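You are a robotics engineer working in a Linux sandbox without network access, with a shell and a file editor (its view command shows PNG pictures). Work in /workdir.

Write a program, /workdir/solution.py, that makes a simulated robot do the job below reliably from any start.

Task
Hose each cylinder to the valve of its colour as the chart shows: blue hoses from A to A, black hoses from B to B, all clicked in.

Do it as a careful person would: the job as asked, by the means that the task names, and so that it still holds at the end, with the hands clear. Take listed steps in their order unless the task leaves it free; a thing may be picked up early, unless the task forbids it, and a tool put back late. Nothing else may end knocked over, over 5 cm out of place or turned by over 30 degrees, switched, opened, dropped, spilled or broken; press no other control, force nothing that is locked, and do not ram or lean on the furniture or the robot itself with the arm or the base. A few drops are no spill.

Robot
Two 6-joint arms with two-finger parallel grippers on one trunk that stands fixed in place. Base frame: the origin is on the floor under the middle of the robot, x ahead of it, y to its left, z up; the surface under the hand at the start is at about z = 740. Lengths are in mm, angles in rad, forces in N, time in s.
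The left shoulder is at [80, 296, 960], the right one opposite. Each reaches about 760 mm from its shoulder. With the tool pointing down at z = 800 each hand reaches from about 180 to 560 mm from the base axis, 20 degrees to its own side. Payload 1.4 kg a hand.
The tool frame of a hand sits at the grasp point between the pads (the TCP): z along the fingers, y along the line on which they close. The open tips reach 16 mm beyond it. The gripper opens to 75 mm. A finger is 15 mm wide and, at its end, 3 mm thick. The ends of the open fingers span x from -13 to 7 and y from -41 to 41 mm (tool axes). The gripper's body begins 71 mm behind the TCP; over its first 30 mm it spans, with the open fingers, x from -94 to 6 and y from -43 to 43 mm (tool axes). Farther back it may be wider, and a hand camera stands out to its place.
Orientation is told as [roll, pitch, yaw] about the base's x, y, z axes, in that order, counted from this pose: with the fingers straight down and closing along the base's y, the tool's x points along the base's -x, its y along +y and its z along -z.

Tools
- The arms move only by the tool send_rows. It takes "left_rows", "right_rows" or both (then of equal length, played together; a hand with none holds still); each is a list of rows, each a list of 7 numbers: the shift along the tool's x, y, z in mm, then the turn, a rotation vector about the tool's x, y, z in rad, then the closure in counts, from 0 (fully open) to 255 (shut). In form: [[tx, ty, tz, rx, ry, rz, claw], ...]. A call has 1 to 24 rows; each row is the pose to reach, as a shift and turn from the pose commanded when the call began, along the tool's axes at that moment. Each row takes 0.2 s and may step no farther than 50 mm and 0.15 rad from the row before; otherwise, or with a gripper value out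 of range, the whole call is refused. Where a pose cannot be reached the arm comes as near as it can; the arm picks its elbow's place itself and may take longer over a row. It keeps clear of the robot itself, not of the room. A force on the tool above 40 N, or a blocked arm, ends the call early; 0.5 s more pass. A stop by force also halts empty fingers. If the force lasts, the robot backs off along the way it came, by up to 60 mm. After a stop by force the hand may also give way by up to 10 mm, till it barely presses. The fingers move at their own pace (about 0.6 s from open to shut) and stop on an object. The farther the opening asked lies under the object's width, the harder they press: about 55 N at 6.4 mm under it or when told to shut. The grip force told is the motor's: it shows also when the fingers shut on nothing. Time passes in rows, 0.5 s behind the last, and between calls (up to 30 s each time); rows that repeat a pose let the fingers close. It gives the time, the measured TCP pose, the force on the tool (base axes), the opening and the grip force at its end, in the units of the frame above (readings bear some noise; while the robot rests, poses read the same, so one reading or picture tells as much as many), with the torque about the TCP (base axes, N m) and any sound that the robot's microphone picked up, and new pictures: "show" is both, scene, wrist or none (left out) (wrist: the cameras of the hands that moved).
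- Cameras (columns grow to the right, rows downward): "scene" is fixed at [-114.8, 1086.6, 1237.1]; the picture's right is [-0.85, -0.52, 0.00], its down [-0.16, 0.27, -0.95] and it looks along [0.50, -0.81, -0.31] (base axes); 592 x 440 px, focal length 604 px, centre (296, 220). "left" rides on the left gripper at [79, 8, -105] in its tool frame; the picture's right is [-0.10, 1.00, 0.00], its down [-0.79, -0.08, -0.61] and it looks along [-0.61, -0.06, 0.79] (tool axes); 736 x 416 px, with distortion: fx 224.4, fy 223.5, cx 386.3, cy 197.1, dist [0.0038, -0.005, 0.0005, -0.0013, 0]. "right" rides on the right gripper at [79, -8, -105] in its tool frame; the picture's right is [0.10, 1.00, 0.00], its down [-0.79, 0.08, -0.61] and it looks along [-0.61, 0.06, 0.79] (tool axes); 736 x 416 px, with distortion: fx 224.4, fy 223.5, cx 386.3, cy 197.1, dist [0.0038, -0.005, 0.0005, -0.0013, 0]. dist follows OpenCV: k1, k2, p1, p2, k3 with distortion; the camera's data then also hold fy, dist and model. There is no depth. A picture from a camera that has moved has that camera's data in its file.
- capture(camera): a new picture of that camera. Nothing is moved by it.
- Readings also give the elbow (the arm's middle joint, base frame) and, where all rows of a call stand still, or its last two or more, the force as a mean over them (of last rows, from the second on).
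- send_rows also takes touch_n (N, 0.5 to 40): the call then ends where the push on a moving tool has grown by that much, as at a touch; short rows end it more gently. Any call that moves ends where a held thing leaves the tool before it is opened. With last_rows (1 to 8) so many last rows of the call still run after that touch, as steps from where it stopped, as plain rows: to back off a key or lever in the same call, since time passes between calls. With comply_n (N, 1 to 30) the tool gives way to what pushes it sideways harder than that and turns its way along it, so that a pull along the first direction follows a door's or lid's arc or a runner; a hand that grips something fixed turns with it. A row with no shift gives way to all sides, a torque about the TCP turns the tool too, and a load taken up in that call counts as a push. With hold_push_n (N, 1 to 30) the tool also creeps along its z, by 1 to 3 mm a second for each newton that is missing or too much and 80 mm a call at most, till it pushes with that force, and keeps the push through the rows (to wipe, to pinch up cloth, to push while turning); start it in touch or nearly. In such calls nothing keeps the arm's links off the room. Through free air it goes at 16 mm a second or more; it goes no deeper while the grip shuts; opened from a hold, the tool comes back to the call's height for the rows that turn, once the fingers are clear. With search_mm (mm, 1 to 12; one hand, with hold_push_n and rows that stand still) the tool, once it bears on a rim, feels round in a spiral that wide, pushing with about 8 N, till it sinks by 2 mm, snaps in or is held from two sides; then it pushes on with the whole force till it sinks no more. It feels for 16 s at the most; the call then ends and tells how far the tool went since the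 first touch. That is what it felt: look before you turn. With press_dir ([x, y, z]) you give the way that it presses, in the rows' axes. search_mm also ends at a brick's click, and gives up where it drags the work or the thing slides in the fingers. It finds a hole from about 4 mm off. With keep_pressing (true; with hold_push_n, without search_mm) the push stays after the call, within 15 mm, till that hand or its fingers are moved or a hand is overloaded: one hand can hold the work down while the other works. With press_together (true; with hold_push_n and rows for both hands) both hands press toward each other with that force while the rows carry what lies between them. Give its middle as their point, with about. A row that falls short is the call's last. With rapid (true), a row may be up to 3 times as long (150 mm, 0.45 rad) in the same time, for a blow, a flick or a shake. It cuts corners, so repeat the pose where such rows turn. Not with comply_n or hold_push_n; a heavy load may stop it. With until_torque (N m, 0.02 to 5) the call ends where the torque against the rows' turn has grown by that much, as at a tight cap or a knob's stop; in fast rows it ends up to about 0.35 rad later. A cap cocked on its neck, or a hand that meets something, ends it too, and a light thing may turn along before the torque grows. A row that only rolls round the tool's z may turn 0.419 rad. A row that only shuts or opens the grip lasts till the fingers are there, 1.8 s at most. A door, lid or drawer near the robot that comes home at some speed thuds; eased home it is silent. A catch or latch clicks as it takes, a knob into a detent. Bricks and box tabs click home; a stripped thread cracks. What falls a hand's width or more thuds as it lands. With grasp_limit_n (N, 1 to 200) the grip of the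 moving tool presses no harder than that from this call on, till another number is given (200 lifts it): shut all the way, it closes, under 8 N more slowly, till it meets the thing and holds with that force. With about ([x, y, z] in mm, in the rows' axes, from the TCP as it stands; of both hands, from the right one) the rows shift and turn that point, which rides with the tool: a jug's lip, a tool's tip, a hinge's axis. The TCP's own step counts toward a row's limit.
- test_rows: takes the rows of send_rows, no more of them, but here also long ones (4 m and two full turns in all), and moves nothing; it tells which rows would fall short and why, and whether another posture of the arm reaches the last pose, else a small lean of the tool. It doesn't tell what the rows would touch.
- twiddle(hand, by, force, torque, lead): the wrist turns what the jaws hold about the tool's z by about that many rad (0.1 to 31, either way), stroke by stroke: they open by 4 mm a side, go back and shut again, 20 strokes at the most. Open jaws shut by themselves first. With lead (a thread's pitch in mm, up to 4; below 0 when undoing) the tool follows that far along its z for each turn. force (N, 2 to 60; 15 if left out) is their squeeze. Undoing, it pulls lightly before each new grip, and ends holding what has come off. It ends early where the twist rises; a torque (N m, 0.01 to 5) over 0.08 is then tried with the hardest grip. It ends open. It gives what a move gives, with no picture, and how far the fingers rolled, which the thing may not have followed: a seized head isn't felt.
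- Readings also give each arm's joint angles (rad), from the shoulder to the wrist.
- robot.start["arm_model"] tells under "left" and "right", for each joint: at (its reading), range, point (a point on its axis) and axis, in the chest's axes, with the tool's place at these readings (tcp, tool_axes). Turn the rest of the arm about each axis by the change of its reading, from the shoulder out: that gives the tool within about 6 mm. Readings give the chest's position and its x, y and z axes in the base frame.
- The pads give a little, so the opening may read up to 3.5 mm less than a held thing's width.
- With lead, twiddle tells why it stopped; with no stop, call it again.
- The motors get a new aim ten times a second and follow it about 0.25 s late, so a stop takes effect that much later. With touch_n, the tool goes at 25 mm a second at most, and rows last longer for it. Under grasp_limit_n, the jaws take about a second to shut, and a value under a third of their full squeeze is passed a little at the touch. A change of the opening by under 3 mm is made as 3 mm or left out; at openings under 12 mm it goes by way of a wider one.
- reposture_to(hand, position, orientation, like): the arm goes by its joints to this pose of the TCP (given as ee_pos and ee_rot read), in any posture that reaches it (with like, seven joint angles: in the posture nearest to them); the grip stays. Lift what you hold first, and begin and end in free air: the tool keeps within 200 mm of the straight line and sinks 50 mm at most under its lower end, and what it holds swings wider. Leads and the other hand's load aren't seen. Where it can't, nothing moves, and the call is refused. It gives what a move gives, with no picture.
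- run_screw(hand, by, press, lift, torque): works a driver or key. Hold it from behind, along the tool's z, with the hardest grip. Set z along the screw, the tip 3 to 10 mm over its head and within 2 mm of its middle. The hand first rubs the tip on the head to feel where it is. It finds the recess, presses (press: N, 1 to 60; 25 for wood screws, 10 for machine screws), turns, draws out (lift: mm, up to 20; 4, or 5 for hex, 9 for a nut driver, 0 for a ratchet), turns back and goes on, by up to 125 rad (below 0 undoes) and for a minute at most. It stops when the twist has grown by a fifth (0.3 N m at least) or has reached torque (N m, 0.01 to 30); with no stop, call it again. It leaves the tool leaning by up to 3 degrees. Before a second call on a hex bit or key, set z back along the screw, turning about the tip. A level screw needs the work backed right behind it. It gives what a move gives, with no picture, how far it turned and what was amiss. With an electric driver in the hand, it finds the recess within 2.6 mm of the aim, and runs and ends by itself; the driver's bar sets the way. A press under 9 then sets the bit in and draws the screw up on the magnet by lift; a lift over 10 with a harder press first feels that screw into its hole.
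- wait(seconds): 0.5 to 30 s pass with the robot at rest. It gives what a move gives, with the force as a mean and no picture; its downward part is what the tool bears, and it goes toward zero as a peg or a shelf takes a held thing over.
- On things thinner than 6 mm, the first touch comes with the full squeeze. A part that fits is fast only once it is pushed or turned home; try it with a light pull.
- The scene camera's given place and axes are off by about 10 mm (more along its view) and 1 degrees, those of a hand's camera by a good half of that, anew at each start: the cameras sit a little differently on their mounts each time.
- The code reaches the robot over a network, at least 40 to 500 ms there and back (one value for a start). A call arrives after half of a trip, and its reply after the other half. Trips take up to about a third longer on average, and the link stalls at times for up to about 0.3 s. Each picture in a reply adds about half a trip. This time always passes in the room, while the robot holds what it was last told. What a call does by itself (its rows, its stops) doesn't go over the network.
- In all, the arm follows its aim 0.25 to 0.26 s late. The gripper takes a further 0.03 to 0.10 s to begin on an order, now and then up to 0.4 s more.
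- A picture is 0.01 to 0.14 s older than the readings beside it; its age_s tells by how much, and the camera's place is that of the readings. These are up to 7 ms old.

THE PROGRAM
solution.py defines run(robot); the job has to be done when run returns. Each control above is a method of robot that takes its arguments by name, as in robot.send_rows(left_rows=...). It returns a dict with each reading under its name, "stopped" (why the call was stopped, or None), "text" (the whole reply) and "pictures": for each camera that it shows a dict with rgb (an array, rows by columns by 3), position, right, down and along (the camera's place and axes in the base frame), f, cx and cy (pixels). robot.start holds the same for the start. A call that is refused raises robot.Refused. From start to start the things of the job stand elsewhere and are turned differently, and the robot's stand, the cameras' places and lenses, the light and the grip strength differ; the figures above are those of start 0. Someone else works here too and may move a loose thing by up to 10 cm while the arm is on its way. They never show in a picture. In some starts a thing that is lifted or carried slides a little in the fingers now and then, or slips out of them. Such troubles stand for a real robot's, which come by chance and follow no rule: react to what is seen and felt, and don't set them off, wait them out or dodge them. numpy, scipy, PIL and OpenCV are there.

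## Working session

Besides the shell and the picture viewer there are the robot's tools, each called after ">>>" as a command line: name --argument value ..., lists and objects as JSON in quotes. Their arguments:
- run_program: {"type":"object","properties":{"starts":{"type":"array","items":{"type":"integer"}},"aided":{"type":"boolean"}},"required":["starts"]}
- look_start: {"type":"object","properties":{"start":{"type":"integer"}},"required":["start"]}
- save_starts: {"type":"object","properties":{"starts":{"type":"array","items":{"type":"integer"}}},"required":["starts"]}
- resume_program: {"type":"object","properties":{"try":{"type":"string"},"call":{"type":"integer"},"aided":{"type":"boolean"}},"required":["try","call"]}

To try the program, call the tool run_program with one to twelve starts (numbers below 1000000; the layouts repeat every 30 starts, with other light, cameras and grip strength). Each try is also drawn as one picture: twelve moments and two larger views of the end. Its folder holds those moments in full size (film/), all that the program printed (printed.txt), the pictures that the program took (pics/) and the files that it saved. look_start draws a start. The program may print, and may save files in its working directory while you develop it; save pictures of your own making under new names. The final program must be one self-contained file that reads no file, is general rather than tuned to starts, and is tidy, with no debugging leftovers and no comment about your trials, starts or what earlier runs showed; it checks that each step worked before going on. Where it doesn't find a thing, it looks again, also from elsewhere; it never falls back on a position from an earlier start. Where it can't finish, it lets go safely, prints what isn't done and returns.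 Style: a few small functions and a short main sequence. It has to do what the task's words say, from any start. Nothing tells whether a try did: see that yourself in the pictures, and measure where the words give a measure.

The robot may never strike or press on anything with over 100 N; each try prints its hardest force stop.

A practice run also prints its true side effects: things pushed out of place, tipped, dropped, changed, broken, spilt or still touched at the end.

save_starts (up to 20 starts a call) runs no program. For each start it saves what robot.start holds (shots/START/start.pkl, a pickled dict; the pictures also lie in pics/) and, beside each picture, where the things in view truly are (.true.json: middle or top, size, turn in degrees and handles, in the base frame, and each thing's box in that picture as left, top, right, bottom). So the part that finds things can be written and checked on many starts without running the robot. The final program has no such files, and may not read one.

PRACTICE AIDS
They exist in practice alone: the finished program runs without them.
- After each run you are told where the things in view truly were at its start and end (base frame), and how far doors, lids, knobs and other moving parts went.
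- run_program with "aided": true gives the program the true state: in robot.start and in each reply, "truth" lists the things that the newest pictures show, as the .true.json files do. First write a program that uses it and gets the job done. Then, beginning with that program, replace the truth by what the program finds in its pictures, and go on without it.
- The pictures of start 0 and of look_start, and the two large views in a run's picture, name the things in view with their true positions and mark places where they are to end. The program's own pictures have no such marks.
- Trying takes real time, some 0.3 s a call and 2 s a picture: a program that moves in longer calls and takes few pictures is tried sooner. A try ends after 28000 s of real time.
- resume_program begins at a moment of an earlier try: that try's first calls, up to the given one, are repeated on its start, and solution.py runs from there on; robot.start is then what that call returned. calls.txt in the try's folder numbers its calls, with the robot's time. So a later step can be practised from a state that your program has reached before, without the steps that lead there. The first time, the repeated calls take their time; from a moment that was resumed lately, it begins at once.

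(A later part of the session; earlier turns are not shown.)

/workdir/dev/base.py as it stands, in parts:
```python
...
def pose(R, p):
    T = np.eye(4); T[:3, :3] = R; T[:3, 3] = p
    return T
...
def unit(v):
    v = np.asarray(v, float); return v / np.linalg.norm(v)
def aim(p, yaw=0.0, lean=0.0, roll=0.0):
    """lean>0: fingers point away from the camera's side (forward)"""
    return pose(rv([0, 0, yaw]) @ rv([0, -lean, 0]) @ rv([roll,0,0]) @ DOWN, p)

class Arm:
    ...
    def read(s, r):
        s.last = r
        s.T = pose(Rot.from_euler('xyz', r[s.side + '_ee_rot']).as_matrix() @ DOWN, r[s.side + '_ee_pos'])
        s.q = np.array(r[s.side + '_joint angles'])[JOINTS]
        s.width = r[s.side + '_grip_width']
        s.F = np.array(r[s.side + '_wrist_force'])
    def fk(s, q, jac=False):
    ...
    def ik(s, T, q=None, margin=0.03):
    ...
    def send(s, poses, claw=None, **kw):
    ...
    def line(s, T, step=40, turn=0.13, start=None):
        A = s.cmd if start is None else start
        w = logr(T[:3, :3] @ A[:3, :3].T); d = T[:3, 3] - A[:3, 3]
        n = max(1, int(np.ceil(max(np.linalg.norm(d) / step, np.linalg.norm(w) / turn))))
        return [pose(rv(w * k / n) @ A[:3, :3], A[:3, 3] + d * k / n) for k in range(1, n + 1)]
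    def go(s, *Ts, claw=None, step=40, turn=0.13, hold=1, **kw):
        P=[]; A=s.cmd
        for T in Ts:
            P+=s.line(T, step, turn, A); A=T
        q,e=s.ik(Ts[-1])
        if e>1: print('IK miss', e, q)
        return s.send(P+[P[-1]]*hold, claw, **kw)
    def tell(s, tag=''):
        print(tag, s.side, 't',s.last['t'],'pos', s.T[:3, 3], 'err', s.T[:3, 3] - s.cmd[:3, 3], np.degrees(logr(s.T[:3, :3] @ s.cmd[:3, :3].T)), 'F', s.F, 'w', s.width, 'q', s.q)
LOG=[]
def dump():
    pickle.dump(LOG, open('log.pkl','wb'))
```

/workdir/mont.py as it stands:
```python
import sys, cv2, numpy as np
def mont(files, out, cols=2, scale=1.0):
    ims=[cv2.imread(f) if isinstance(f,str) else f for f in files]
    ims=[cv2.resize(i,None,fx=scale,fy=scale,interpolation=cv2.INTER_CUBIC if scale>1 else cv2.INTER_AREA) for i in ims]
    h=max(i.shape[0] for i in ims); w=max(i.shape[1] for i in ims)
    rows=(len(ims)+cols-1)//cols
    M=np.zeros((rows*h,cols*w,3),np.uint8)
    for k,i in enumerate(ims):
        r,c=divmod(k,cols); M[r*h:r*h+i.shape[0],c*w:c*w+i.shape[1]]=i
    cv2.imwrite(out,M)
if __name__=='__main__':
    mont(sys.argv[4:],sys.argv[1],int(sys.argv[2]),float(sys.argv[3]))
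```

>>> run_program --starts '[2]' --aided true

```text
start 2: the program ran to its end; ended at 39 s after 26 calls; force stops 0; side effects: air blue hose1 b is still touched; picture: runs/004_start2/film.png
truly, at the start (base frame, mm): blue air hose middle [237.0, 303.0, 744.0]; blue hose plug middle [238.0, 199.0, 746.0], turned 18.0 degrees; blue hose plug middle [297.0, 218.0, 746.0], turned 18.0 degrees; blue air hose middle [401.0, 349.0, 744.0]; blue hose plug middle [366.0, 252.0, 746.0], turned -3.0 degrees; blue hose plug middle [428.0, 249.0, 746.0], turned -3.0 degrees; blue air hose middle [547.0, 326.0, 744.0]; blue hose plug middle [520.0, 227.0, 746.0], turned 2.0 degrees; blue hose plug middle [582.0, 229.0, 746.0], turned 2.0 degrees; black air hose middle [238.0, -300.0, 744.0]; black hose plug middle [237.0, -196.0, 746.0], turned -17.0 degrees; black hose plug middle [296.0, -214.0, 747.0], turned -17.0 degrees; black air hose middle [345.0, -395.0, 744.0]; black hose plug middle [293.0, -306.0, 746.0], turned 13.0 degrees; black hose plug middle [354.0, -292.0, 746.0], turned 13.0 degrees; black air hose middle [473.0, -432.0, 744.0]
truly, at the end (base frame, mm): blue air hose middle [237.0, 303.0, 744.0]; blue hose plug middle [238.0, 199.0, 746.0], turned 18.0 degrees; blue hose plug middle [297.0, 218.0, 746.0], turned 18.0 degrees; blue air hose middle [379.0, 306.0, 888.0]; blue hose plug middle [375.0, 297.0, 758.0], turned -28.0 degrees; blue hose plug middle [431.0, 237.0, 857.0], turned -4.0 degrees; blue air hose middle [547.0, 326.0, 744.0]; blue hose plug middle [520.0, 227.0, 746.0], turned 2.0 degrees; blue hose plug middle [582.0, 229.0, 746.0], turned 2.0 degrees; black hose plug middle [237.0, -196.0, 746.0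], turned -17.0 degrees; black air hose middle [473.0, -432.0, 744.0]; black hose plug middle [463.0, -330.0, 746.0], turned -12.0 degrees; black hose plug middle [524.0, -343.0, 746.0], turned -12.0 degrees; hose chart middle [670.0, -24.0, 873.0], turned -90.0 degrees
ame': 'blue hose plug', 'centre': [238.0, 199.0, 746.0], 'yaw': 18.0, 'tilt': 90, 'foot_top_z': [740.0, 753.0]}
    {'name': 'blue hose plug', 'centre': [297.0, 218.0, 746.0], 'yaw': 18.0, 'tilt': 90, 'foot_top_z': [740.0, 753.0]}
    {'name': 'blue air hose', 'centre': [383.0, 339.0, 968.0], 'corners': [[432.0, 268.0, 967.0], [432.0, 268.0, 967.0], [355.0, 379.0, 1004.0], [348.0, 377.0, 983.0]], 'top_z': 1026.0}
    {'name': 'blue hose plug', 'centre': [380.0, 329.0, 834.0], 'yaw': -36.0, 'tilt': 14, 'foot_top_z': [814.0, 854.0]}
    {'name': 'blue hose plug', 'centre': [432.0, 263.0, 951.0], 'yaw': -4.0, 'tilt': 18, 'foot_top_z': [931.0, 970.0]}
    {'name': 'blue air hose', 'centre': [547.0, 326.0, 744.0], 'corners': [[519.0, 244.0, 746.0], [581.0, 246.0, 746.0], [566.0, 387.0, 743.0], [522.0, 386.0, 743.0]], 'top_z': 746.0}
    {'name': 'blue hose plug', 'centre': [520.0, 227.0, 746.0], 'yaw': 2.0, 'tilt': 90, 'foot_top_z': [740.0, 753.0]}
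    {'name': 'blue hose plug', 'centre': [582.0, 229.0, 746.0], 'yaw': 2.0, 'tilt': 90, 'foot_top_z': [740.0, 753.0]}
 left t 37.4 pos [426.3 223.4 859.2] err [ -1.7 -25.6   2.2] [-16.819   0.707  -0.221] F [-0.2 -0.5  0. ] w 13.4 q [ 0.56   0.901  1.361  1.321  2.232 -0.911]
    {'name': 'blue air hose', 'centre': [237.0, 303.0, 744.0], 'corners': [[233.0, 215.0, 746.0], [292.0, 234.0, 746.0], [240.0, 366.0, 743.0], [196.0, 354.0, 743.0]], 'top_z': 746.0}
    {'name': 'blue hose plug', 'centre': [238.0, 199.0, 746.0], 'yaw': 18.0, 'tilt': 90, 'foot_top_z': [740.0, 753.0]}
    {'name': 'blue hose plug', 'centre': [297.0, 218.0, 746.0], 'yaw': 18.0, 'tilt': 90, 'foot_top_z': [740.0, 753.0]}
    {'name': 'blue air hose', 'centre': [379.0, 306.0, 888.0], 'corners': [[431.0, 242.0, 873.0], [431.0, 242.0, 873.0], [345.0, 342.0, 923.0], [340.0, 338.0, 902.0]], 'top_z': 946.0}
    {'name': 'blue hose plug', 'centre': [375.0, 297.0, 758.0], 'yaw': -28.0, 'tilt': 14, 'foot_top_z': [738.0, 779.0]}
    {'name': 'blue hose plug', 'centre': [431.0, 237.0, 857.0], 'yaw': -4.0, 'tilt': 17, 'foot_top_z': [837.0, 877.0]}
    {'name': 'blue air hose', 'centre': [547.0, 326.0, 744.0], 'corners': [[519.0, 244.0, 746.0], [581.0, 246.0, 746.0], [566.0, 387.0, 743.0], [522.0, 386.0, 743.0]], 'top_z': 746.0}
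    {'name': 'blue hose plug', 'centre': [520.0, 227.0, 746.0], 'yaw': 2.0, 'tilt': 90, 'foot_top_z': [740.0, 753.0]}
    {'name': 'blue hose plug', 'centre': [582.0, 229.0, 746.0], 'yaw': 2.0, 'tilt': 90, 'foot_top_z': [740.0, 753.0]}
```

```bash
cd /workdir; D=runs/004_start2; grep -E "^ left|STOP|IK|sound|stopp" $D/printed.txt | cut -c1-220; ls $D/pics/*.png | xargs -n1 basename | tr '\n' ' '; python3 mont.py v/a.png 3 1 $(ls $D/pics/*scene.png | tail -6);  python3 mont.py v/b.png 3 0.8 $(ls $D/pics/*left.png | tail -6) $(ls $D/pics/*right.png | tail -3)
```

```text
 left t 8.7 pos [428.3 250.2 857.7] err [0.3 1.2 0.7] [ 0.196 -0.616  0.051] F [-0.5 -0.8 -0.3] w 30.5 q [ 0.026  0.457  1.751  0.937  1.075 -1.6  ]
 left t 10.2 pos [429.3 250.3 779.1] err [1.3 1.3 2.1] [ 0.201 -0.515 -0.004] F [0.7 0.  0.3] w 30.5 q [ 0.024  0.613  1.862  0.672  1.075 -1.602]
STOP t: 13.0
stopped in row 1 (left hand): the force on the tool changed by as much as was asked; the commanded pose now lies on the row's line, as far along as the tool got
 left t 13.0 pos [429.  249.8 758.6] err [0. 0. 0.] [0. 0. 0.] F [0.3 0.6 2.1] w 30.5 q [ 0.026  0.663  1.876  0.609  1.075 -1.6  ]
 left t 15.3 pos [428.5 250.1 759.3] err [-0.5  0.3 -0.8] [-0.103  0.208 -0.167] F [ 0.8 -0.6 -0.2] w 13.4 q [ 0.026  0.663  1.873  0.616  1.073 -1.602]
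 left t 17.6 pos [425.8 249.5 813.1] err [-2.2  0.5 -3.9] [-0.022  0.706 -0.089] F [ 1.5  0.4 -1.7] w 13.4 q [ 0.026  0.545  1.815  0.808  1.072 -1.602]
 left t 23.3 pos [428.1 249.2 952. ] err [ 0.1  0.2 -5. ] [-0.023  0.706  0.025] F [-0.1  0.7 -0.9] w 13.4 q [ 0.026  0.398  1.452  1.318  1.072 -1.6  ]
 left t 28.4 pos [428.6 248.1 955.4] err [ 0.6 -0.9 -1.6] [-1.075  0.279 -0.212] F [-0.9 -0.1 -0.6] w 13.4 q [ 0.368  0.492  1.382  1.358  1.838 -1.248]
IK miss 73.07174322765094 [ 0.544  0.911  1.153  1.506  2.455 -0.73 ]
 left t 32.2 pos [428.1 249.7 953.6] err [ 0.1  0.7 -3.4] [-17.521   0.418  -0.028] F [-0.4  1.1 -0.4] w 13.4 q [ 0.501  0.703  1.306  1.52   2.248 -0.979]
 left t 37.4 pos [426.3 223.4 859.2] err [ -1.7 -25.6   2.2] [-16.819   0.707  -0.221] F [-0.2 -0.5  0. ] w 13.4 q [ 0.56   0.901  1.361  1.321  2.232 -0.911]
000_left.png 000_right.png 000_scene.png 005_left.png 005_scene.png 006_left.png 006_scene.png 007_left.png 007_scene.png 009_scene.png 010_left.png 011_right.png 014_scene.png 015_left.png 016_right.png 018_scene.png 019_left.png 020_right.png 022_scene.png 023_left.png 024_right.png 026_scene.png 027_left.png 028_right.png 
```

View /workdir/v/a.png

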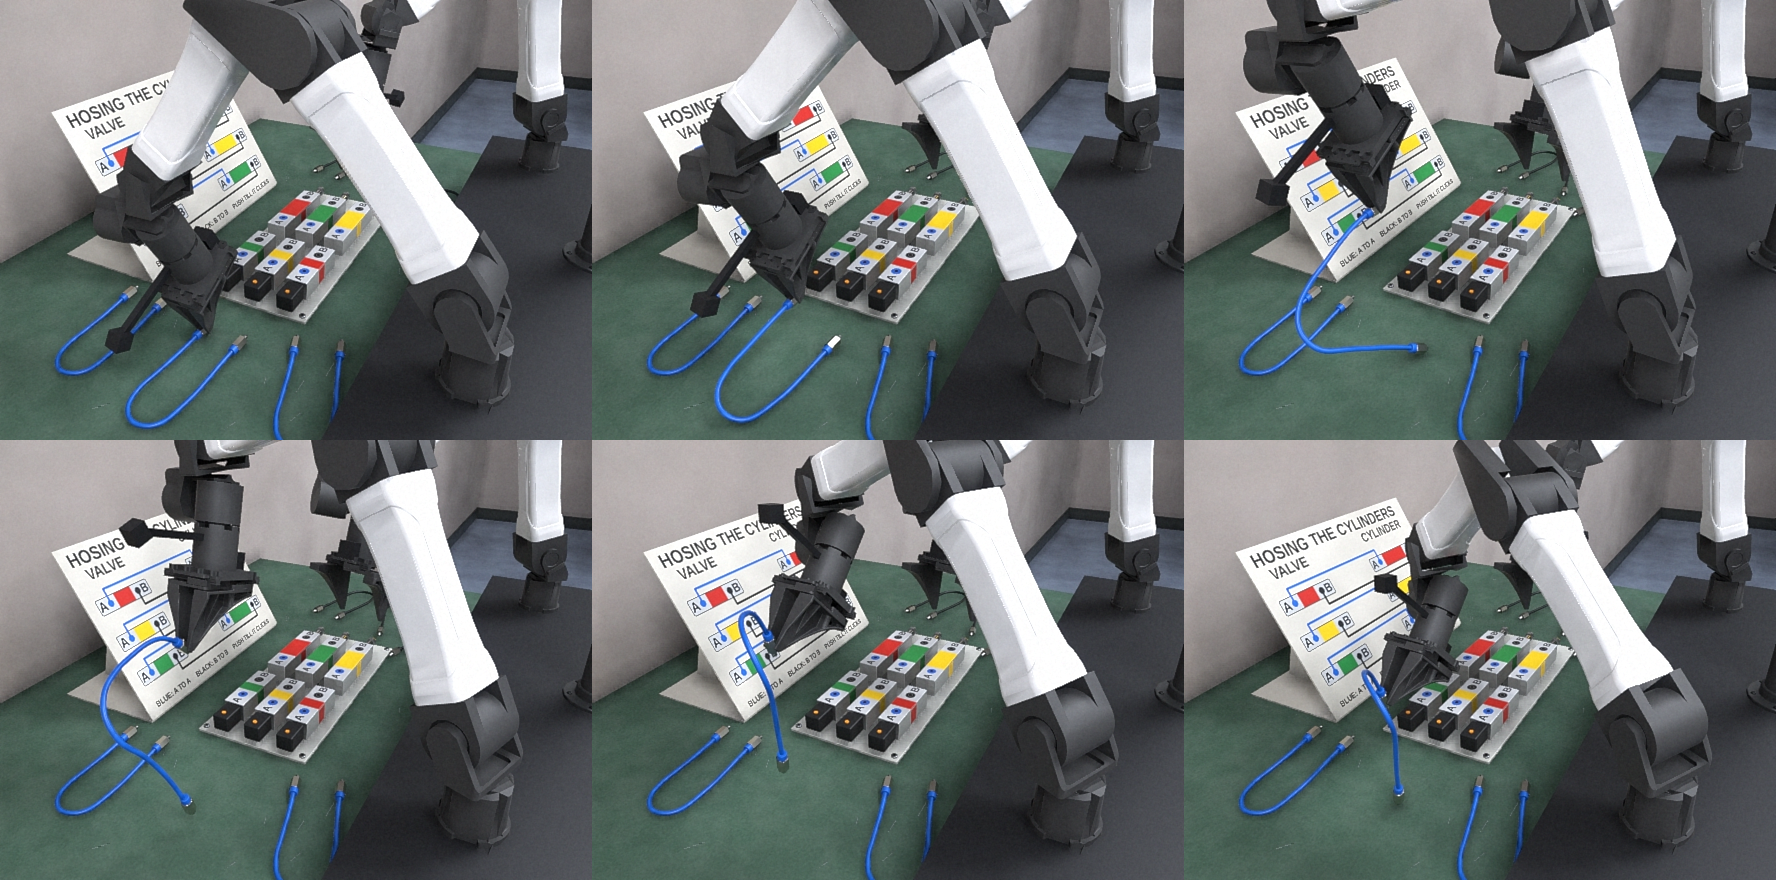

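View /workdir/v/b.png

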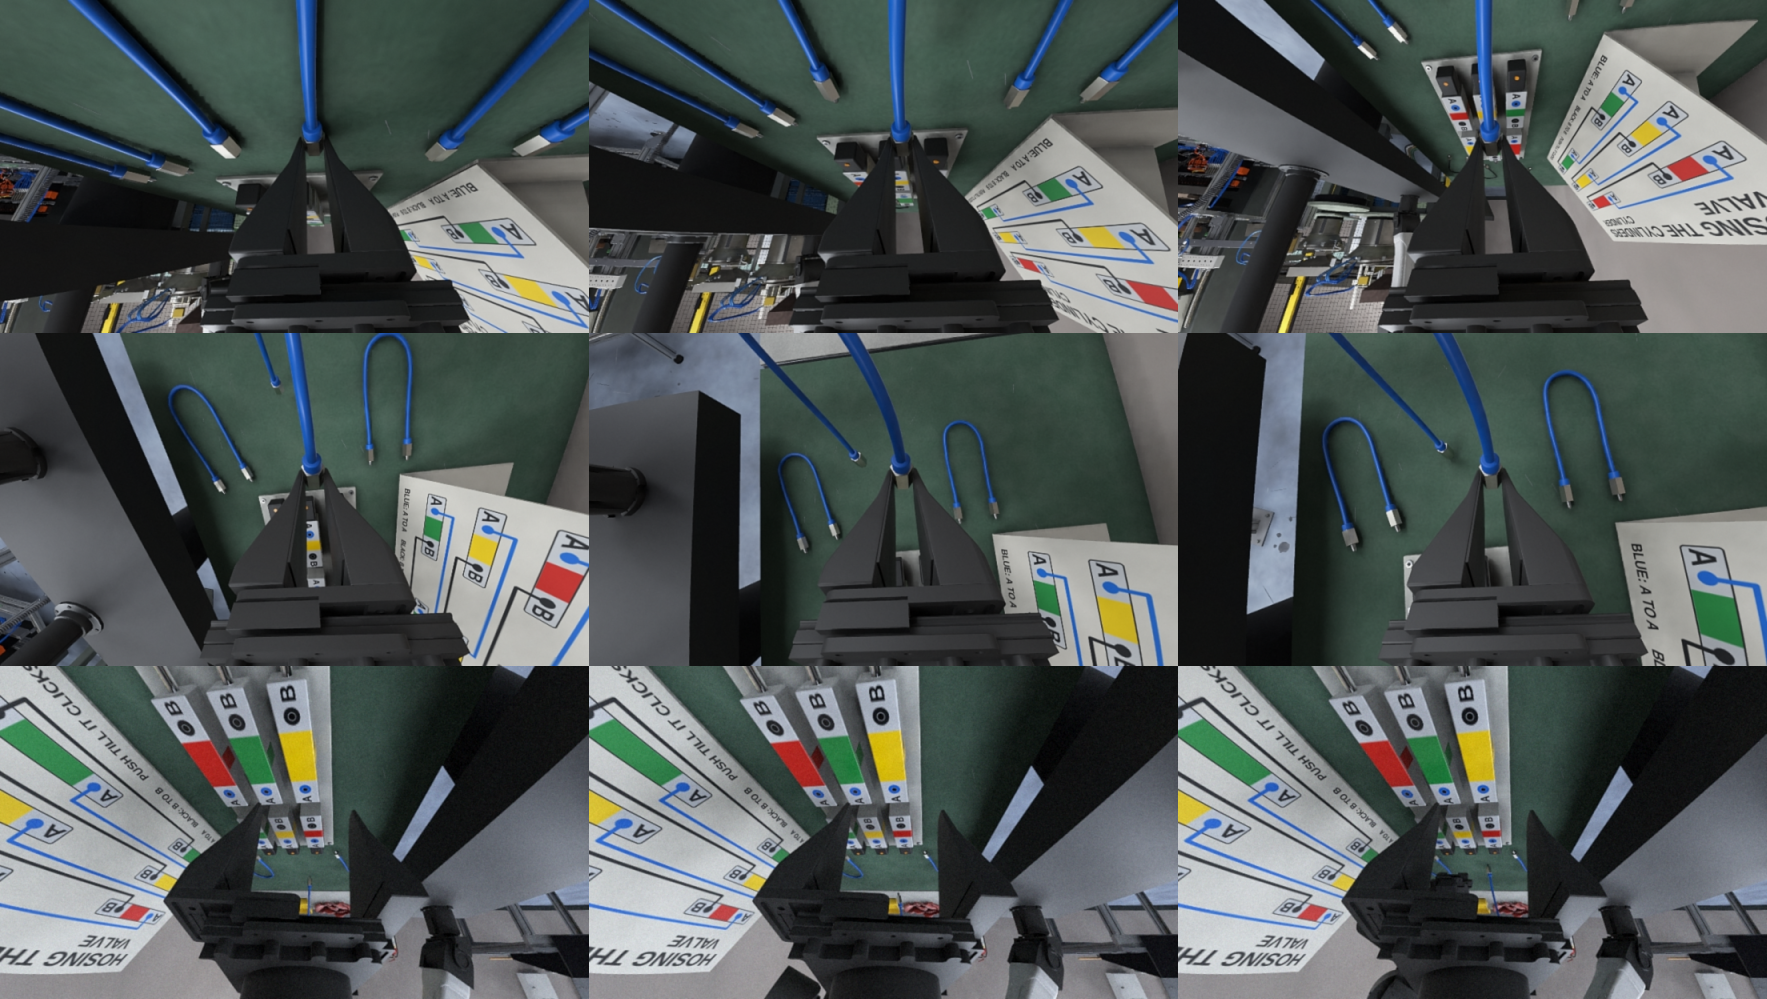

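```bash
cd /workdir/dev && which gcc g++ cc clang; cat > e3.py <<'E'
def run(robot):
    L=Arm(robot,'left'); R=Arm(robot,'right')
    LOG.append(robot.start)
    rng=np.random.default_rng(1)
    c=np.array([470,20,775.])
    for A,O,sg in ((L,R,1),(R,L,-1)):
        O.go(aim([260,-sg*430,980]))
        n=0
        while n<22:
            yaw=rng.uniform(-1.6,1.6); lean=rng.uniform(-0.6,0.9); roll=rng.uniform(-0.3,0.3)
            T=aim([0,0,0],yaw,lean,roll)
            look=T[:3,:3]@unit([-0.61+0.45*0.79,0,0.79+0.45*0.61])
            if look[2]>-0.5: continue
            cam=c+rng.uniform(-40,40,3)*[1,1,0]-look*rng.uniform(170,300)
            T[:3,3]=cam-T[:3,:3]@[79,0,-105]
            body=T@[-94,0,-71,1]
            if T[2,3]<850 or body[2]<860 or body[0]>560 or T[0,3]>520 or cam[2]<870 or cam[0]<200: continue
            q,e=A.ik(T,margin=0.15)
            if e>0.5 or q[2]<0.35: continue
            q0=A.ik(A.cmd)[0]
            m=int(np.abs(q-q0).max()/0.05)+2
            P=[A.fk(q0+(q-q0)*k/m) for k in range(1,m+1)]
            if min(p[2,3] for p in P)<840 or max((p@[-94,0,-71,1])[0] for p in P)>580: continue
            A.send(P+[P[-1]]*2,show='wrist'); A.tell(); n+=1
            LOG[-1]['cmd']=A.cmd.copy()
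        A.go(aim([300,sg*250,980]))
    dump()
E
cat base.py model.py e3.py > ../solution.py
```

```text
which: no gcc in (/usr/local/sbin:/usr/local/bin:/usr/sbin:/usr/bin:/sbin:/bin)
which: no g++ in (/usr/local/sbin:/usr/local/bin:/usr/sbin:/usr/bin:/sbin:/bin)
which: no cc in (/usr/local/sbin:/usr/local/bin:/usr/sbin:/usr/bin:/sbin:/bin)
which: no clang in (/usr/local/sbin:/usr/local/bin:/usr/sbin:/usr/bin:/sbin:/bin)
```

>>> run_program --starts '[13,17]' --aided true

```text
start 13: the program ran to its end; ended at 279 s after 72 calls; force stops 0; side effects: none; picture: runs/005_start13/film.png
truly, at the start (base frame, mm): blue air hose middle [317.0, 342.0, 744.0]; blue hose plug middle [305.0, 240.0, 746.0], turned 11.0 degrees; blue hose plug middle [366.0, 251.0, 746.0], turned 10.0 degrees; blue air hose middle [474.0, 401.0, 744.0]; blue hose plug middle [450.0, 300.0, 746.0], turned 4.0 degrees; blue hose plug middle [512.0, 305.0, 746.0], turned 4.0 degrees; blue air hose middle [603.0, 342.0, 744.0]; blue hose plug middle [559.0, 248.0, 746.0], turned -8.0 degrees; blue hose plug middle [621.0, 240.0, 746.0], turned -8.0 degrees; black air hose middle [343.0, -308.0, 744.0]; black hose plug middle [330.0, -205.0, 746.0], turned -10.0 degrees; black hose plug middle [391.0, -216.0, 746.0], turned -10.0 degrees; black air hose middle [468.0, -375.0, 744.0]; black hose plug middle [447.0, -274.0, 746.0], turned -6.0 degrees; black hose plug middle [509.0, -280.0, 746.0], turned -6.0 degrees; black air hose middle [706.0, -311.0, 744.0]
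truly, at the end (base frame, mm): blue air hose middle [317.0, 342.0, 744.0]; blue hose plug middle [305.0, 240.0, 746.0], turned 11.0 degrees; blue hose plug middle [366.0, 251.0, 746.0], turned 10.0 degrees; blue air hose middle [474.0, 401.0, 744.0]; blue hose plug middle [450.0, 300.0, 746.0], turned 4.0 degrees; blue hose plug middle [512.0, 305.0, 746.0], turned 4.0 degrees; blue air hose middle [603.0, 342.0, 744.0]; blue hose plug middle [559.0, 248.0, 746.0], turned -8.0 degrees; blue hose plug middle [621.0, 240.0, 746.0], turned -8.0 degrees; black air hose middle [343.0, -308.0, 744.0]; black hose plug middle [330.0, -205.0, 746.0], turned -10.0 degrees; black hose plug middle [391.0, -216.0, 746.0], turned -10.0 degrees; black air hose middle [468.0, -375.0, 744.0]; black hose plug middle [447.0, -274.0, 746.0], turned -6.0 degrees; black hose plug middle [509.0, -280.0, 746.0], turned -6.0 degrees; black air hose middle [706.0, -311.0, 744.0]
t 170.7 pos [426.5   2.1 927.6] err [ 0.667 -1.018 -2.552] [ 0.001  0.491 -0.139] F [-0.3 -1.3 -1.1] w 74.9 q [0.606 0.634 1.211 1.004 1.55  0.963]
 right t 177.1 pos [432.1   2.5 882.2] err [-0.489  0.392 -3.166] [-0.406  0.455 -0.142] F [ 0.4  0.6 -0.6] w 74.9 q [ 0.583  0.503  1.682  0.36   1.243 -0.134]
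 right t 181.7 pos [427.  -46.4 943.4] err [-0.144 -0.796  2.797] [ 0.339 -0.14  -0.606] F [-0.6 -1.  -0.4] w 74.9 q [ 0.595  0.627  1.129  1.176  1.365 -0.766]
 right t 188.5 pos [411.7  22.1 891.3] err [ 0.5    0.158 -1.626] [-0.231  0.319  0.107] F [ 0.1  1.2 -0.3] w 74.9 q [0.859 0.534 1.574 0.525 2.025 0.445]
 right t 195.0 pos [458.3   8.1 928.8] err [0.205 1.519 2.116] [ 0.129 -0.317  0.464] F [-0.2 -0.1  0.8] w 74.9 q [0.691 0.787 0.932 1.239 1.927 1.574]
 right t 204.9 pos [442.2 -60.  886.9] err [ 0.079  1.227 -1.687] [-0.118  0.268 -0.171] F [ 1.5  0.  -0.1] w 74.9 q [ 0.456  0.325  1.981  0.129  1.173 -0.452]
 right t 208.0 pos [414.9 -39.2 919.3] err [ 0.361 -0.081 -1.461] [ 0.447  0.071 -0.201] F [-2.5 -0.5 -0.3] w 74.9 q [ 0.564  0.326  1.752  0.539  1.213 -0.723]
 right t 220.6 pos [417.3 -53.1 941.5] err [-1.971  2.846  0.869] [0.187 0.148 0.644] F [1.  1.1 1.9] w 74.9 q [0.469 0.44  1.477 1.068 1.473 1.806]
 right t 229.2 pos [395.6  12.7 906. ] err [ 0.167  0.436 -2.038] [ 0.161  0.353 -0.121] F [0.6 0.2 0.4] w 74.9 q [0.82  0.333 1.85  0.274 1.796 0.117]
 right t 232.8 pos [359.2 -69.2 896.8] err [ 0.737  0.313 -0.727] [ 0.068  0.054 -0.203] F [ 2.4  1.5 -0.1] w 74.9 q [ 0.641 -0.007  2.354  0.007  1.422 -0.435]
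 right t 242.1 pos [380.4  44.6 910.9] err [ 0.438 -0.069  1.898] [ 0.412 -0.094  0.176] F [-1.1 -1.1 -1. ] w 74.9 q [0.977 0.803 1.018 1.269 2.262 1.361]
 right t 250.0 pos [483.6   7.2 882.7] err [-0.779 -0.231 -2.223] [-0.498  0.234 -0.141] F [ 0.7  0.1 -1.1] w 74.9 q [ 0.578  0.73   1.26   0.642  1.381 -0.127]
 right t 259.6 pos [450.  -69.4 852.8] err [0.203 0.479 1.448] [ 0.01  -0.453  0.344] F [ 3.8  0.3 -0.2] w 74.9 q [0.318 0.773 1.36  1.052 1.225 1.773]
 right t 264.2 pos [422.3  24.3 921.6] err [-1.111 -1.341 -3.342] [-0.007  0.687 -0.229] F [ 0.7  0.5 -0.1] w 74.9 q [0.806 0.634 1.241 0.995 2.042 1.374]
 right t 269.6 pos [331.7 -38.3 903. ] err [ 0.445  0.228 -1.042] [-0.053  0.286 -0.18 ] F [ 0.2  1.  -0.3] w 74.9 q [0.878 0.023 2.271 0.147 1.97  0.599]
 right t 276.1 pos [434.6 -52.2 955.4] err [-0.841  1.098  1.854] [ 0.185 -0.304 -0.359] F [-1.8  0.1  0.1] w 74.9 q [ 0.571  0.583  1.159  1.105  1.421 -0.443]

start 17: the program ran to its end; ended at 302 s after 72 calls; force stops 0; side effects: none; picture: runs/005_start17/film.png
truly, at the start (base frame, mm): blue air hose middle [324.0, 362.0, 744.0]; blue hose plug middle [352.0, 263.0, 746.0], turned 34.0 degrees; blue hose plug middle [404.0, 297.0, 746.0], turned 34.0 degrees; blue air hose middle [489.0, 373.0, 744.0]; blue hose plug middle [453.0, 276.0, 746.0], turned -3.0 degrees; blue hose plug middle [515.0, 273.0, 746.0], turned -3.0 degrees; blue air hose middle [683.0, 391.0, 744.0]; blue hose plug middle [638.0, 298.0, 746.0], turned -8.0 degrees; blue hose plug middle [700.0, 290.0, 746.0], turned -8.0 degrees; black air hose middle [345.0, -322.0, 744.0]; black hose plug middle [340.0, -219.0, 746.0], turned -15.0 degrees; black hose plug middle [400.0, -235.0, 746.0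], turned -15.0 degrees; black air hose middle [479.0, -319.0, 746.0]; black hose plug middle [465.0, -218.0, 746.0], turned -11.0 degrees; black hose plug middle [526.0, -229.0, 746.0], turned -11.0 degrees; black air hose middle [561.0, -393.0, 744.0]
truly, at the end (base frame, mm): blue air hose middle [324.0, 362.0, 744.0]; blue hose plug middle [352.0, 263.0, 746.0], turned 34.0 degrees; blue hose plug middle [404.0, 297.0, 746.0], turned 34.0 degrees; blue air hose middle [489.0, 373.0, 744.0]; blue hose plug middle [453.0, 276.0, 746.0], turned -3.0 degrees; blue hose plug middle [515.0, 273.0, 746.0], turned -3.0 degrees; blue air hose middle [683.0, 391.0, 744.0]; blue hose plug middle [638.0, 298.0, 746.0], turned -8.0 degrees; blue hose plug middle [700.0, 290.0, 746.0], turned -8.0 degrees; black air hose middle [345.0, -322.0, 744.0]; black hose plug middle [340.0, -219.0, 746.0], turned -15.0 degrees; black hose plug middle [400.0, -235.0, 746.0], turned -15.0 degrees; black air hose middle [479.0, -319.0, 746.0]; black hose plug middle [465.0, -218.0, 746.0], turned -11.0 degrees; black hose plug middle [526.0, -229.0, 746.0], turned -11.0 degrees; black air hose middle [561.0, -393.0, 744.0]
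t 185.0 pos [426.2   3.1 928. ] err [ 0.367 -0.018 -2.152] [-0.125  0.17   0.089] F [0.3 1.6 0.1] w 75.0 q [0.609 0.63  1.215 1.    1.553 0.962]
 right t 192.1 pos [432.6   2.5 883. ] err [ 0.011  0.392 -2.366] [-0.376  0.559 -0.188] F [ 1.1  0.8 -0.7] w 75.0 q [ 0.581  0.503  1.677  0.367  1.241 -0.134]
 right t 197.1 pos [426.9 -46.  941.3] err [-0.244 -0.396  0.697] [ 0.492  0.056 -0.312] F [-0.7 -1.1 -0.9] w 75.0 q [ 0.595  0.63   1.133  1.173  1.361 -0.77 ]
 right t 204.6 pos [411.8  21.  890.8] err [ 0.6   -0.942 -2.126] [-0.271  0.426  0.279] F [ 0.4  1.1 -0.2] w 75.0 q [0.855 0.531 1.58  0.52  2.019 0.438]
 right t 211.6 pos [457.3   6.6 928.5] err [-0.795  0.019  1.816] [ 0.003 -0.339  0.215] F [-0.8 -0.7 -1.2] w 75.0 q [0.691 0.778 0.948 1.232 1.93  1.578]
 right t 222.2 pos [441.8 -61.1 886.7] err [-0.321  0.127 -1.887] [-0.118  0.268 -0.228] F [0.4 0.6 0.8] w 75.0 q [ 0.456  0.321  1.986  0.124  1.173 -0.45 ]
 right t 225.5 pos [414.2 -39.3 921.9] err [-0.339 -0.181  1.139] [ 0.234  0.198 -0.136] F [-0.8  0.1 -0.2] w 75.0 q [ 0.564  0.325  1.742  0.555  1.213 -0.724]
 right t 239.1 pos [416.9 -54.7 941.7] err [-2.371  1.246  1.069] [0.201 0.093 0.522] F [-0.8 -0.7 -0.1] w 75.0 q [0.466 0.436 1.482 1.066 1.473 1.805]
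 right t 248.3 pos [395.6  12.1 905.2] err [ 0.167 -0.164 -2.838] [-0.255  0.314 -0.304] F [ 0.7  0.4 -0.3] w 75.0 q [0.822 0.337 1.848 0.278 1.801 0.117]
 right t 252.1 pos [357.4 -69.7 896.9] err [-1.063 -0.187 -0.627] [ 0.042 -0.025 -0.11 ] F [ 0.6  0.1 -0.5] w 75.0 q [ 0.644 -0.014  2.36   0.007  1.424 -0.435]
 right t 262.1 pos [380.4  44.6 910.4] err [ 0.438 -0.069  1.398] [ 0.247 -0.031  0.26 ] F [-1.8 -3.  -0.6] w 75.0 q [0.977 0.806 1.016 1.272 2.262 1.361]
 right t 270.5 pos [483.3   7.7 882.8] err [-1.079  0.269 -2.123] [-0.313  0.397 -0.052] F [-0.7  0.6 -0.2] w 75.0 q [ 0.578  0.731  1.255  0.646  1.374 -0.129]
 right t 280.8 pos [451.3 -67.9 853.8] err [1.503 1.979 2.448] [ 0.019 -0.561  0.307] F [ 0.  -0.5 -0.7] w 75.0 q [0.321 0.775 1.353 1.056 1.225 1.777]
 right t 285.7 pos [423.5  25.  920.8] err [ 0.089 -0.641 -4.142] [-0.26   0.377 -0.459] F [-2.5 -2.7 -1.1] w 75.0 q [0.808 0.642 1.232 0.997 2.051 1.377]
 right t 291.5 pos [332.2 -38.8 903.7] err [ 0.945 -0.272 -0.342] [-0.208  0.162 -0.628] F [0.9 0.8 0.6] w 75.0 q [0.881 0.023 2.265 0.152 1.981 0.606]
 right t 298.6 pos [434.9 -52.6 954.5] err [-0.541  0.698  0.954] [-0.128 -0.497 -0.24 ] F [-1.5 -1.7  0. ] w 75.0 q [ 0.572  0.583  1.162  1.103  1.428 -0.445]
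```

```bash
cd /workdir; cat > dev/view.py <<'E'
import pickle, cv2, numpy as np, sys
sys.path.insert(0,'/workdir')
from mont import mont
def load(d): return pickle.load(open(f'/workdir/runs/{d}/log.pkl','rb'))
def shots(d):
    out=[]
    for r in load(d):
        for c,p in r.get('pictures',{}).items():
            out.append((c,p,r))
    return out
def bgr(p): return np.ascontiguousarray(p['rgb'][:,:,::-1])
E
cd dev; python3 - <<'E'
from view import *
S=[s for s in shots('005_start13')[3:]]
print(len(S))
mont([bgr(p) for c,p,r in S[:6]],'../v/a.png',3,0.85)
E
```

```text
44
```

View /workdir/v/a.png

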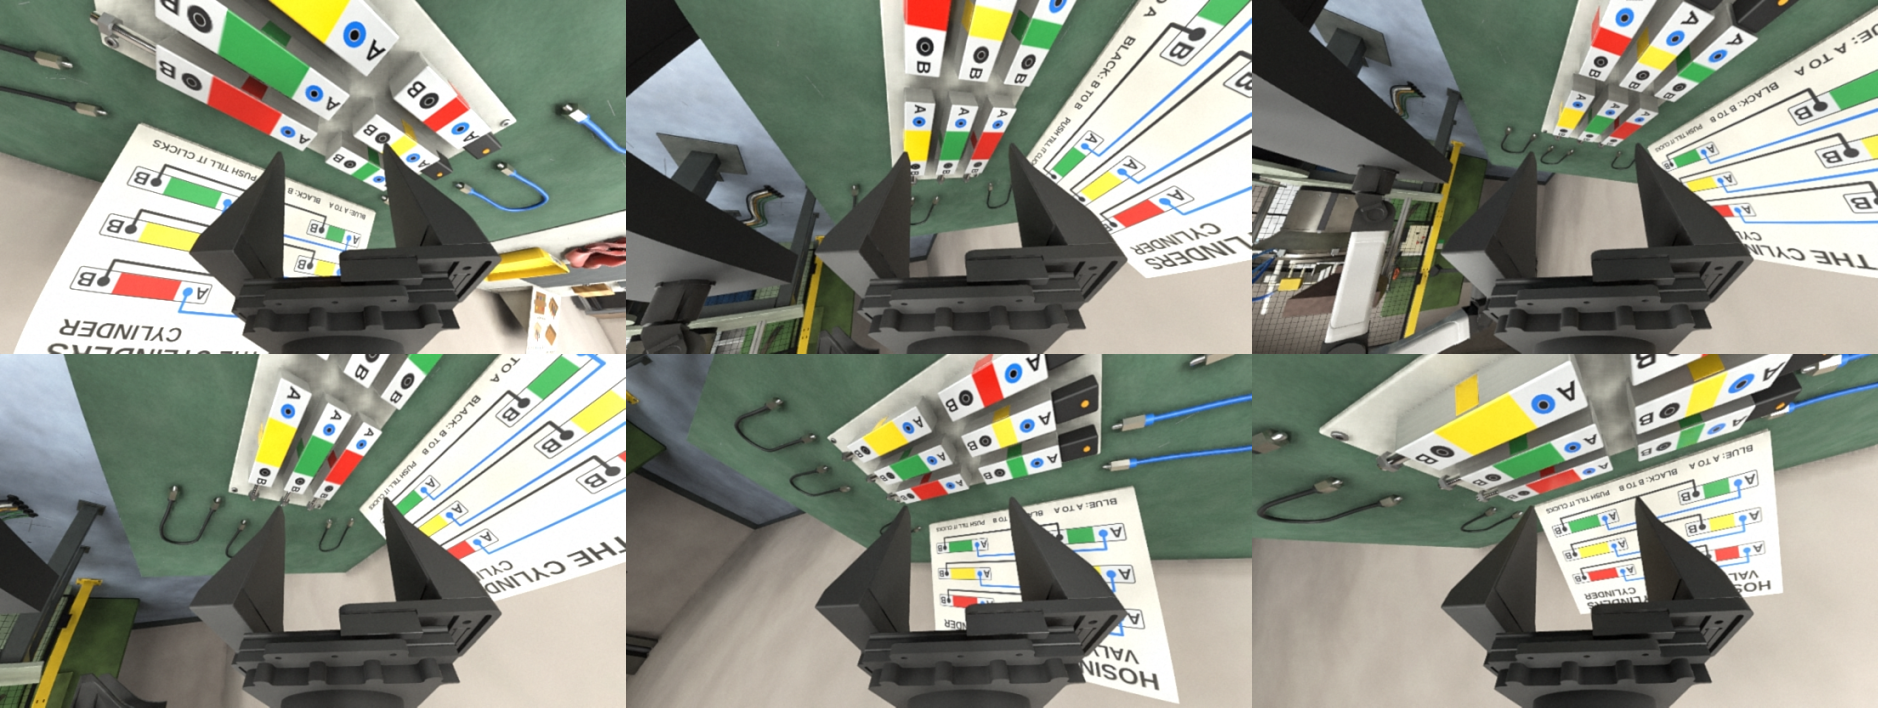

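```bash
cd /workdir/dev; cat > cam.py <<'E'
class View:
    def __init__(s, pic, T=None):
        s.rgb = pic['rgb']
        s.K = np.array([[pic['f'], 0, pic['cx']], [0, pic.get('fy', pic['f']), pic['cy']], [0, 0, 1.0]])
        s.dist = np.array(pic.get('dist', np.zeros(5)), float)
        R = np.array([pic['right'], pic['down'], pic['along']]).T
        s.T = pose(Rot.from_matrix(R).as_matrix(), pic['position']) if T is None else T
    def project(s, P, T=None):
        T = s.T if T is None else T
        c = (np.asarray(P, float) - T[:3, 3]) @ T[:3, :3]
        z = np.maximum(c[..., 2], 1e-3)
        x, y = c[..., 0] / z, c[..., 1] / z
        r2 = np.minimum(x * x + y * y, 5.0)
        k1, k2, p1, p2, k3 = s.dist
        g = 1 + r2 * (k1 + r2 * (k2 + r2 * k3))
        xd = x * g + 2 * p1 * x * y + p2 * (r2 + 2 * x * x)
        yd = y * g + p1 * (r2 + 2 * y * y) + 2 * p2 * x * y
        return np.stack([s.K[0, 0] * xd + s.K[0, 2] - PIX, s.K[1, 1] * yd + s.K[1, 2] - PIX], -1)
    def rays(s, px):
        n = cv2.undistortPoints(np.asarray(px, float).reshape(-1, 1, 2) + PIX, s.K, s.dist).reshape(-1, 2)
        return np.c_[n, np.ones(len(n))] @ s.T[:3, :3].T
    def hit(s, px, z):
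        d = s.rays(px)
        return s.T[:3, 3] + d * ((z - s.T[2, 3]) / d[:, 2:])
    def sample(s, P, img=None):
        uv = s.project(P).astype(np.float32)
        return cv2.remap(s.rgb if img is None else img, uv[..., 0], uv[..., 1], cv2.INTER_LINEAR)
PIX=0.0
E
python3 - <<'E'
from view import *
exec(open('base.py').read()); exec(open('cam.py').read())
S=shots('005_start13')[3:]+shots('003_start13')[3:]
S=[s for s in S if s[0]!='scene']
ims=[]
X,Y=np.meshgrid(np.arange(620,360,-0.6667),np.arange(220,-180,-0.6667),indexing='ij')
for k in [0,4,5,23,25,45,49,30,31]:
    V=View(S[k][1])
    im=V.sample(np.stack([X,Y,X*0+778],-1))[:,:,::-1].copy()
    for x in range(400,620,50): cv2.line(im,(0,int((620-x)*1.5)),(10,int((620-x)*1.5)),(0,255,255))
    for y in range(-150,220,50): cv2.line(im,(int((220-y)*1.5),0),(int((220-y)*1.5),10),(0,255,255))
    ims.append(im)
mont(ims,'../v/a.png',3,1)
E
```

```text
(no output)
```

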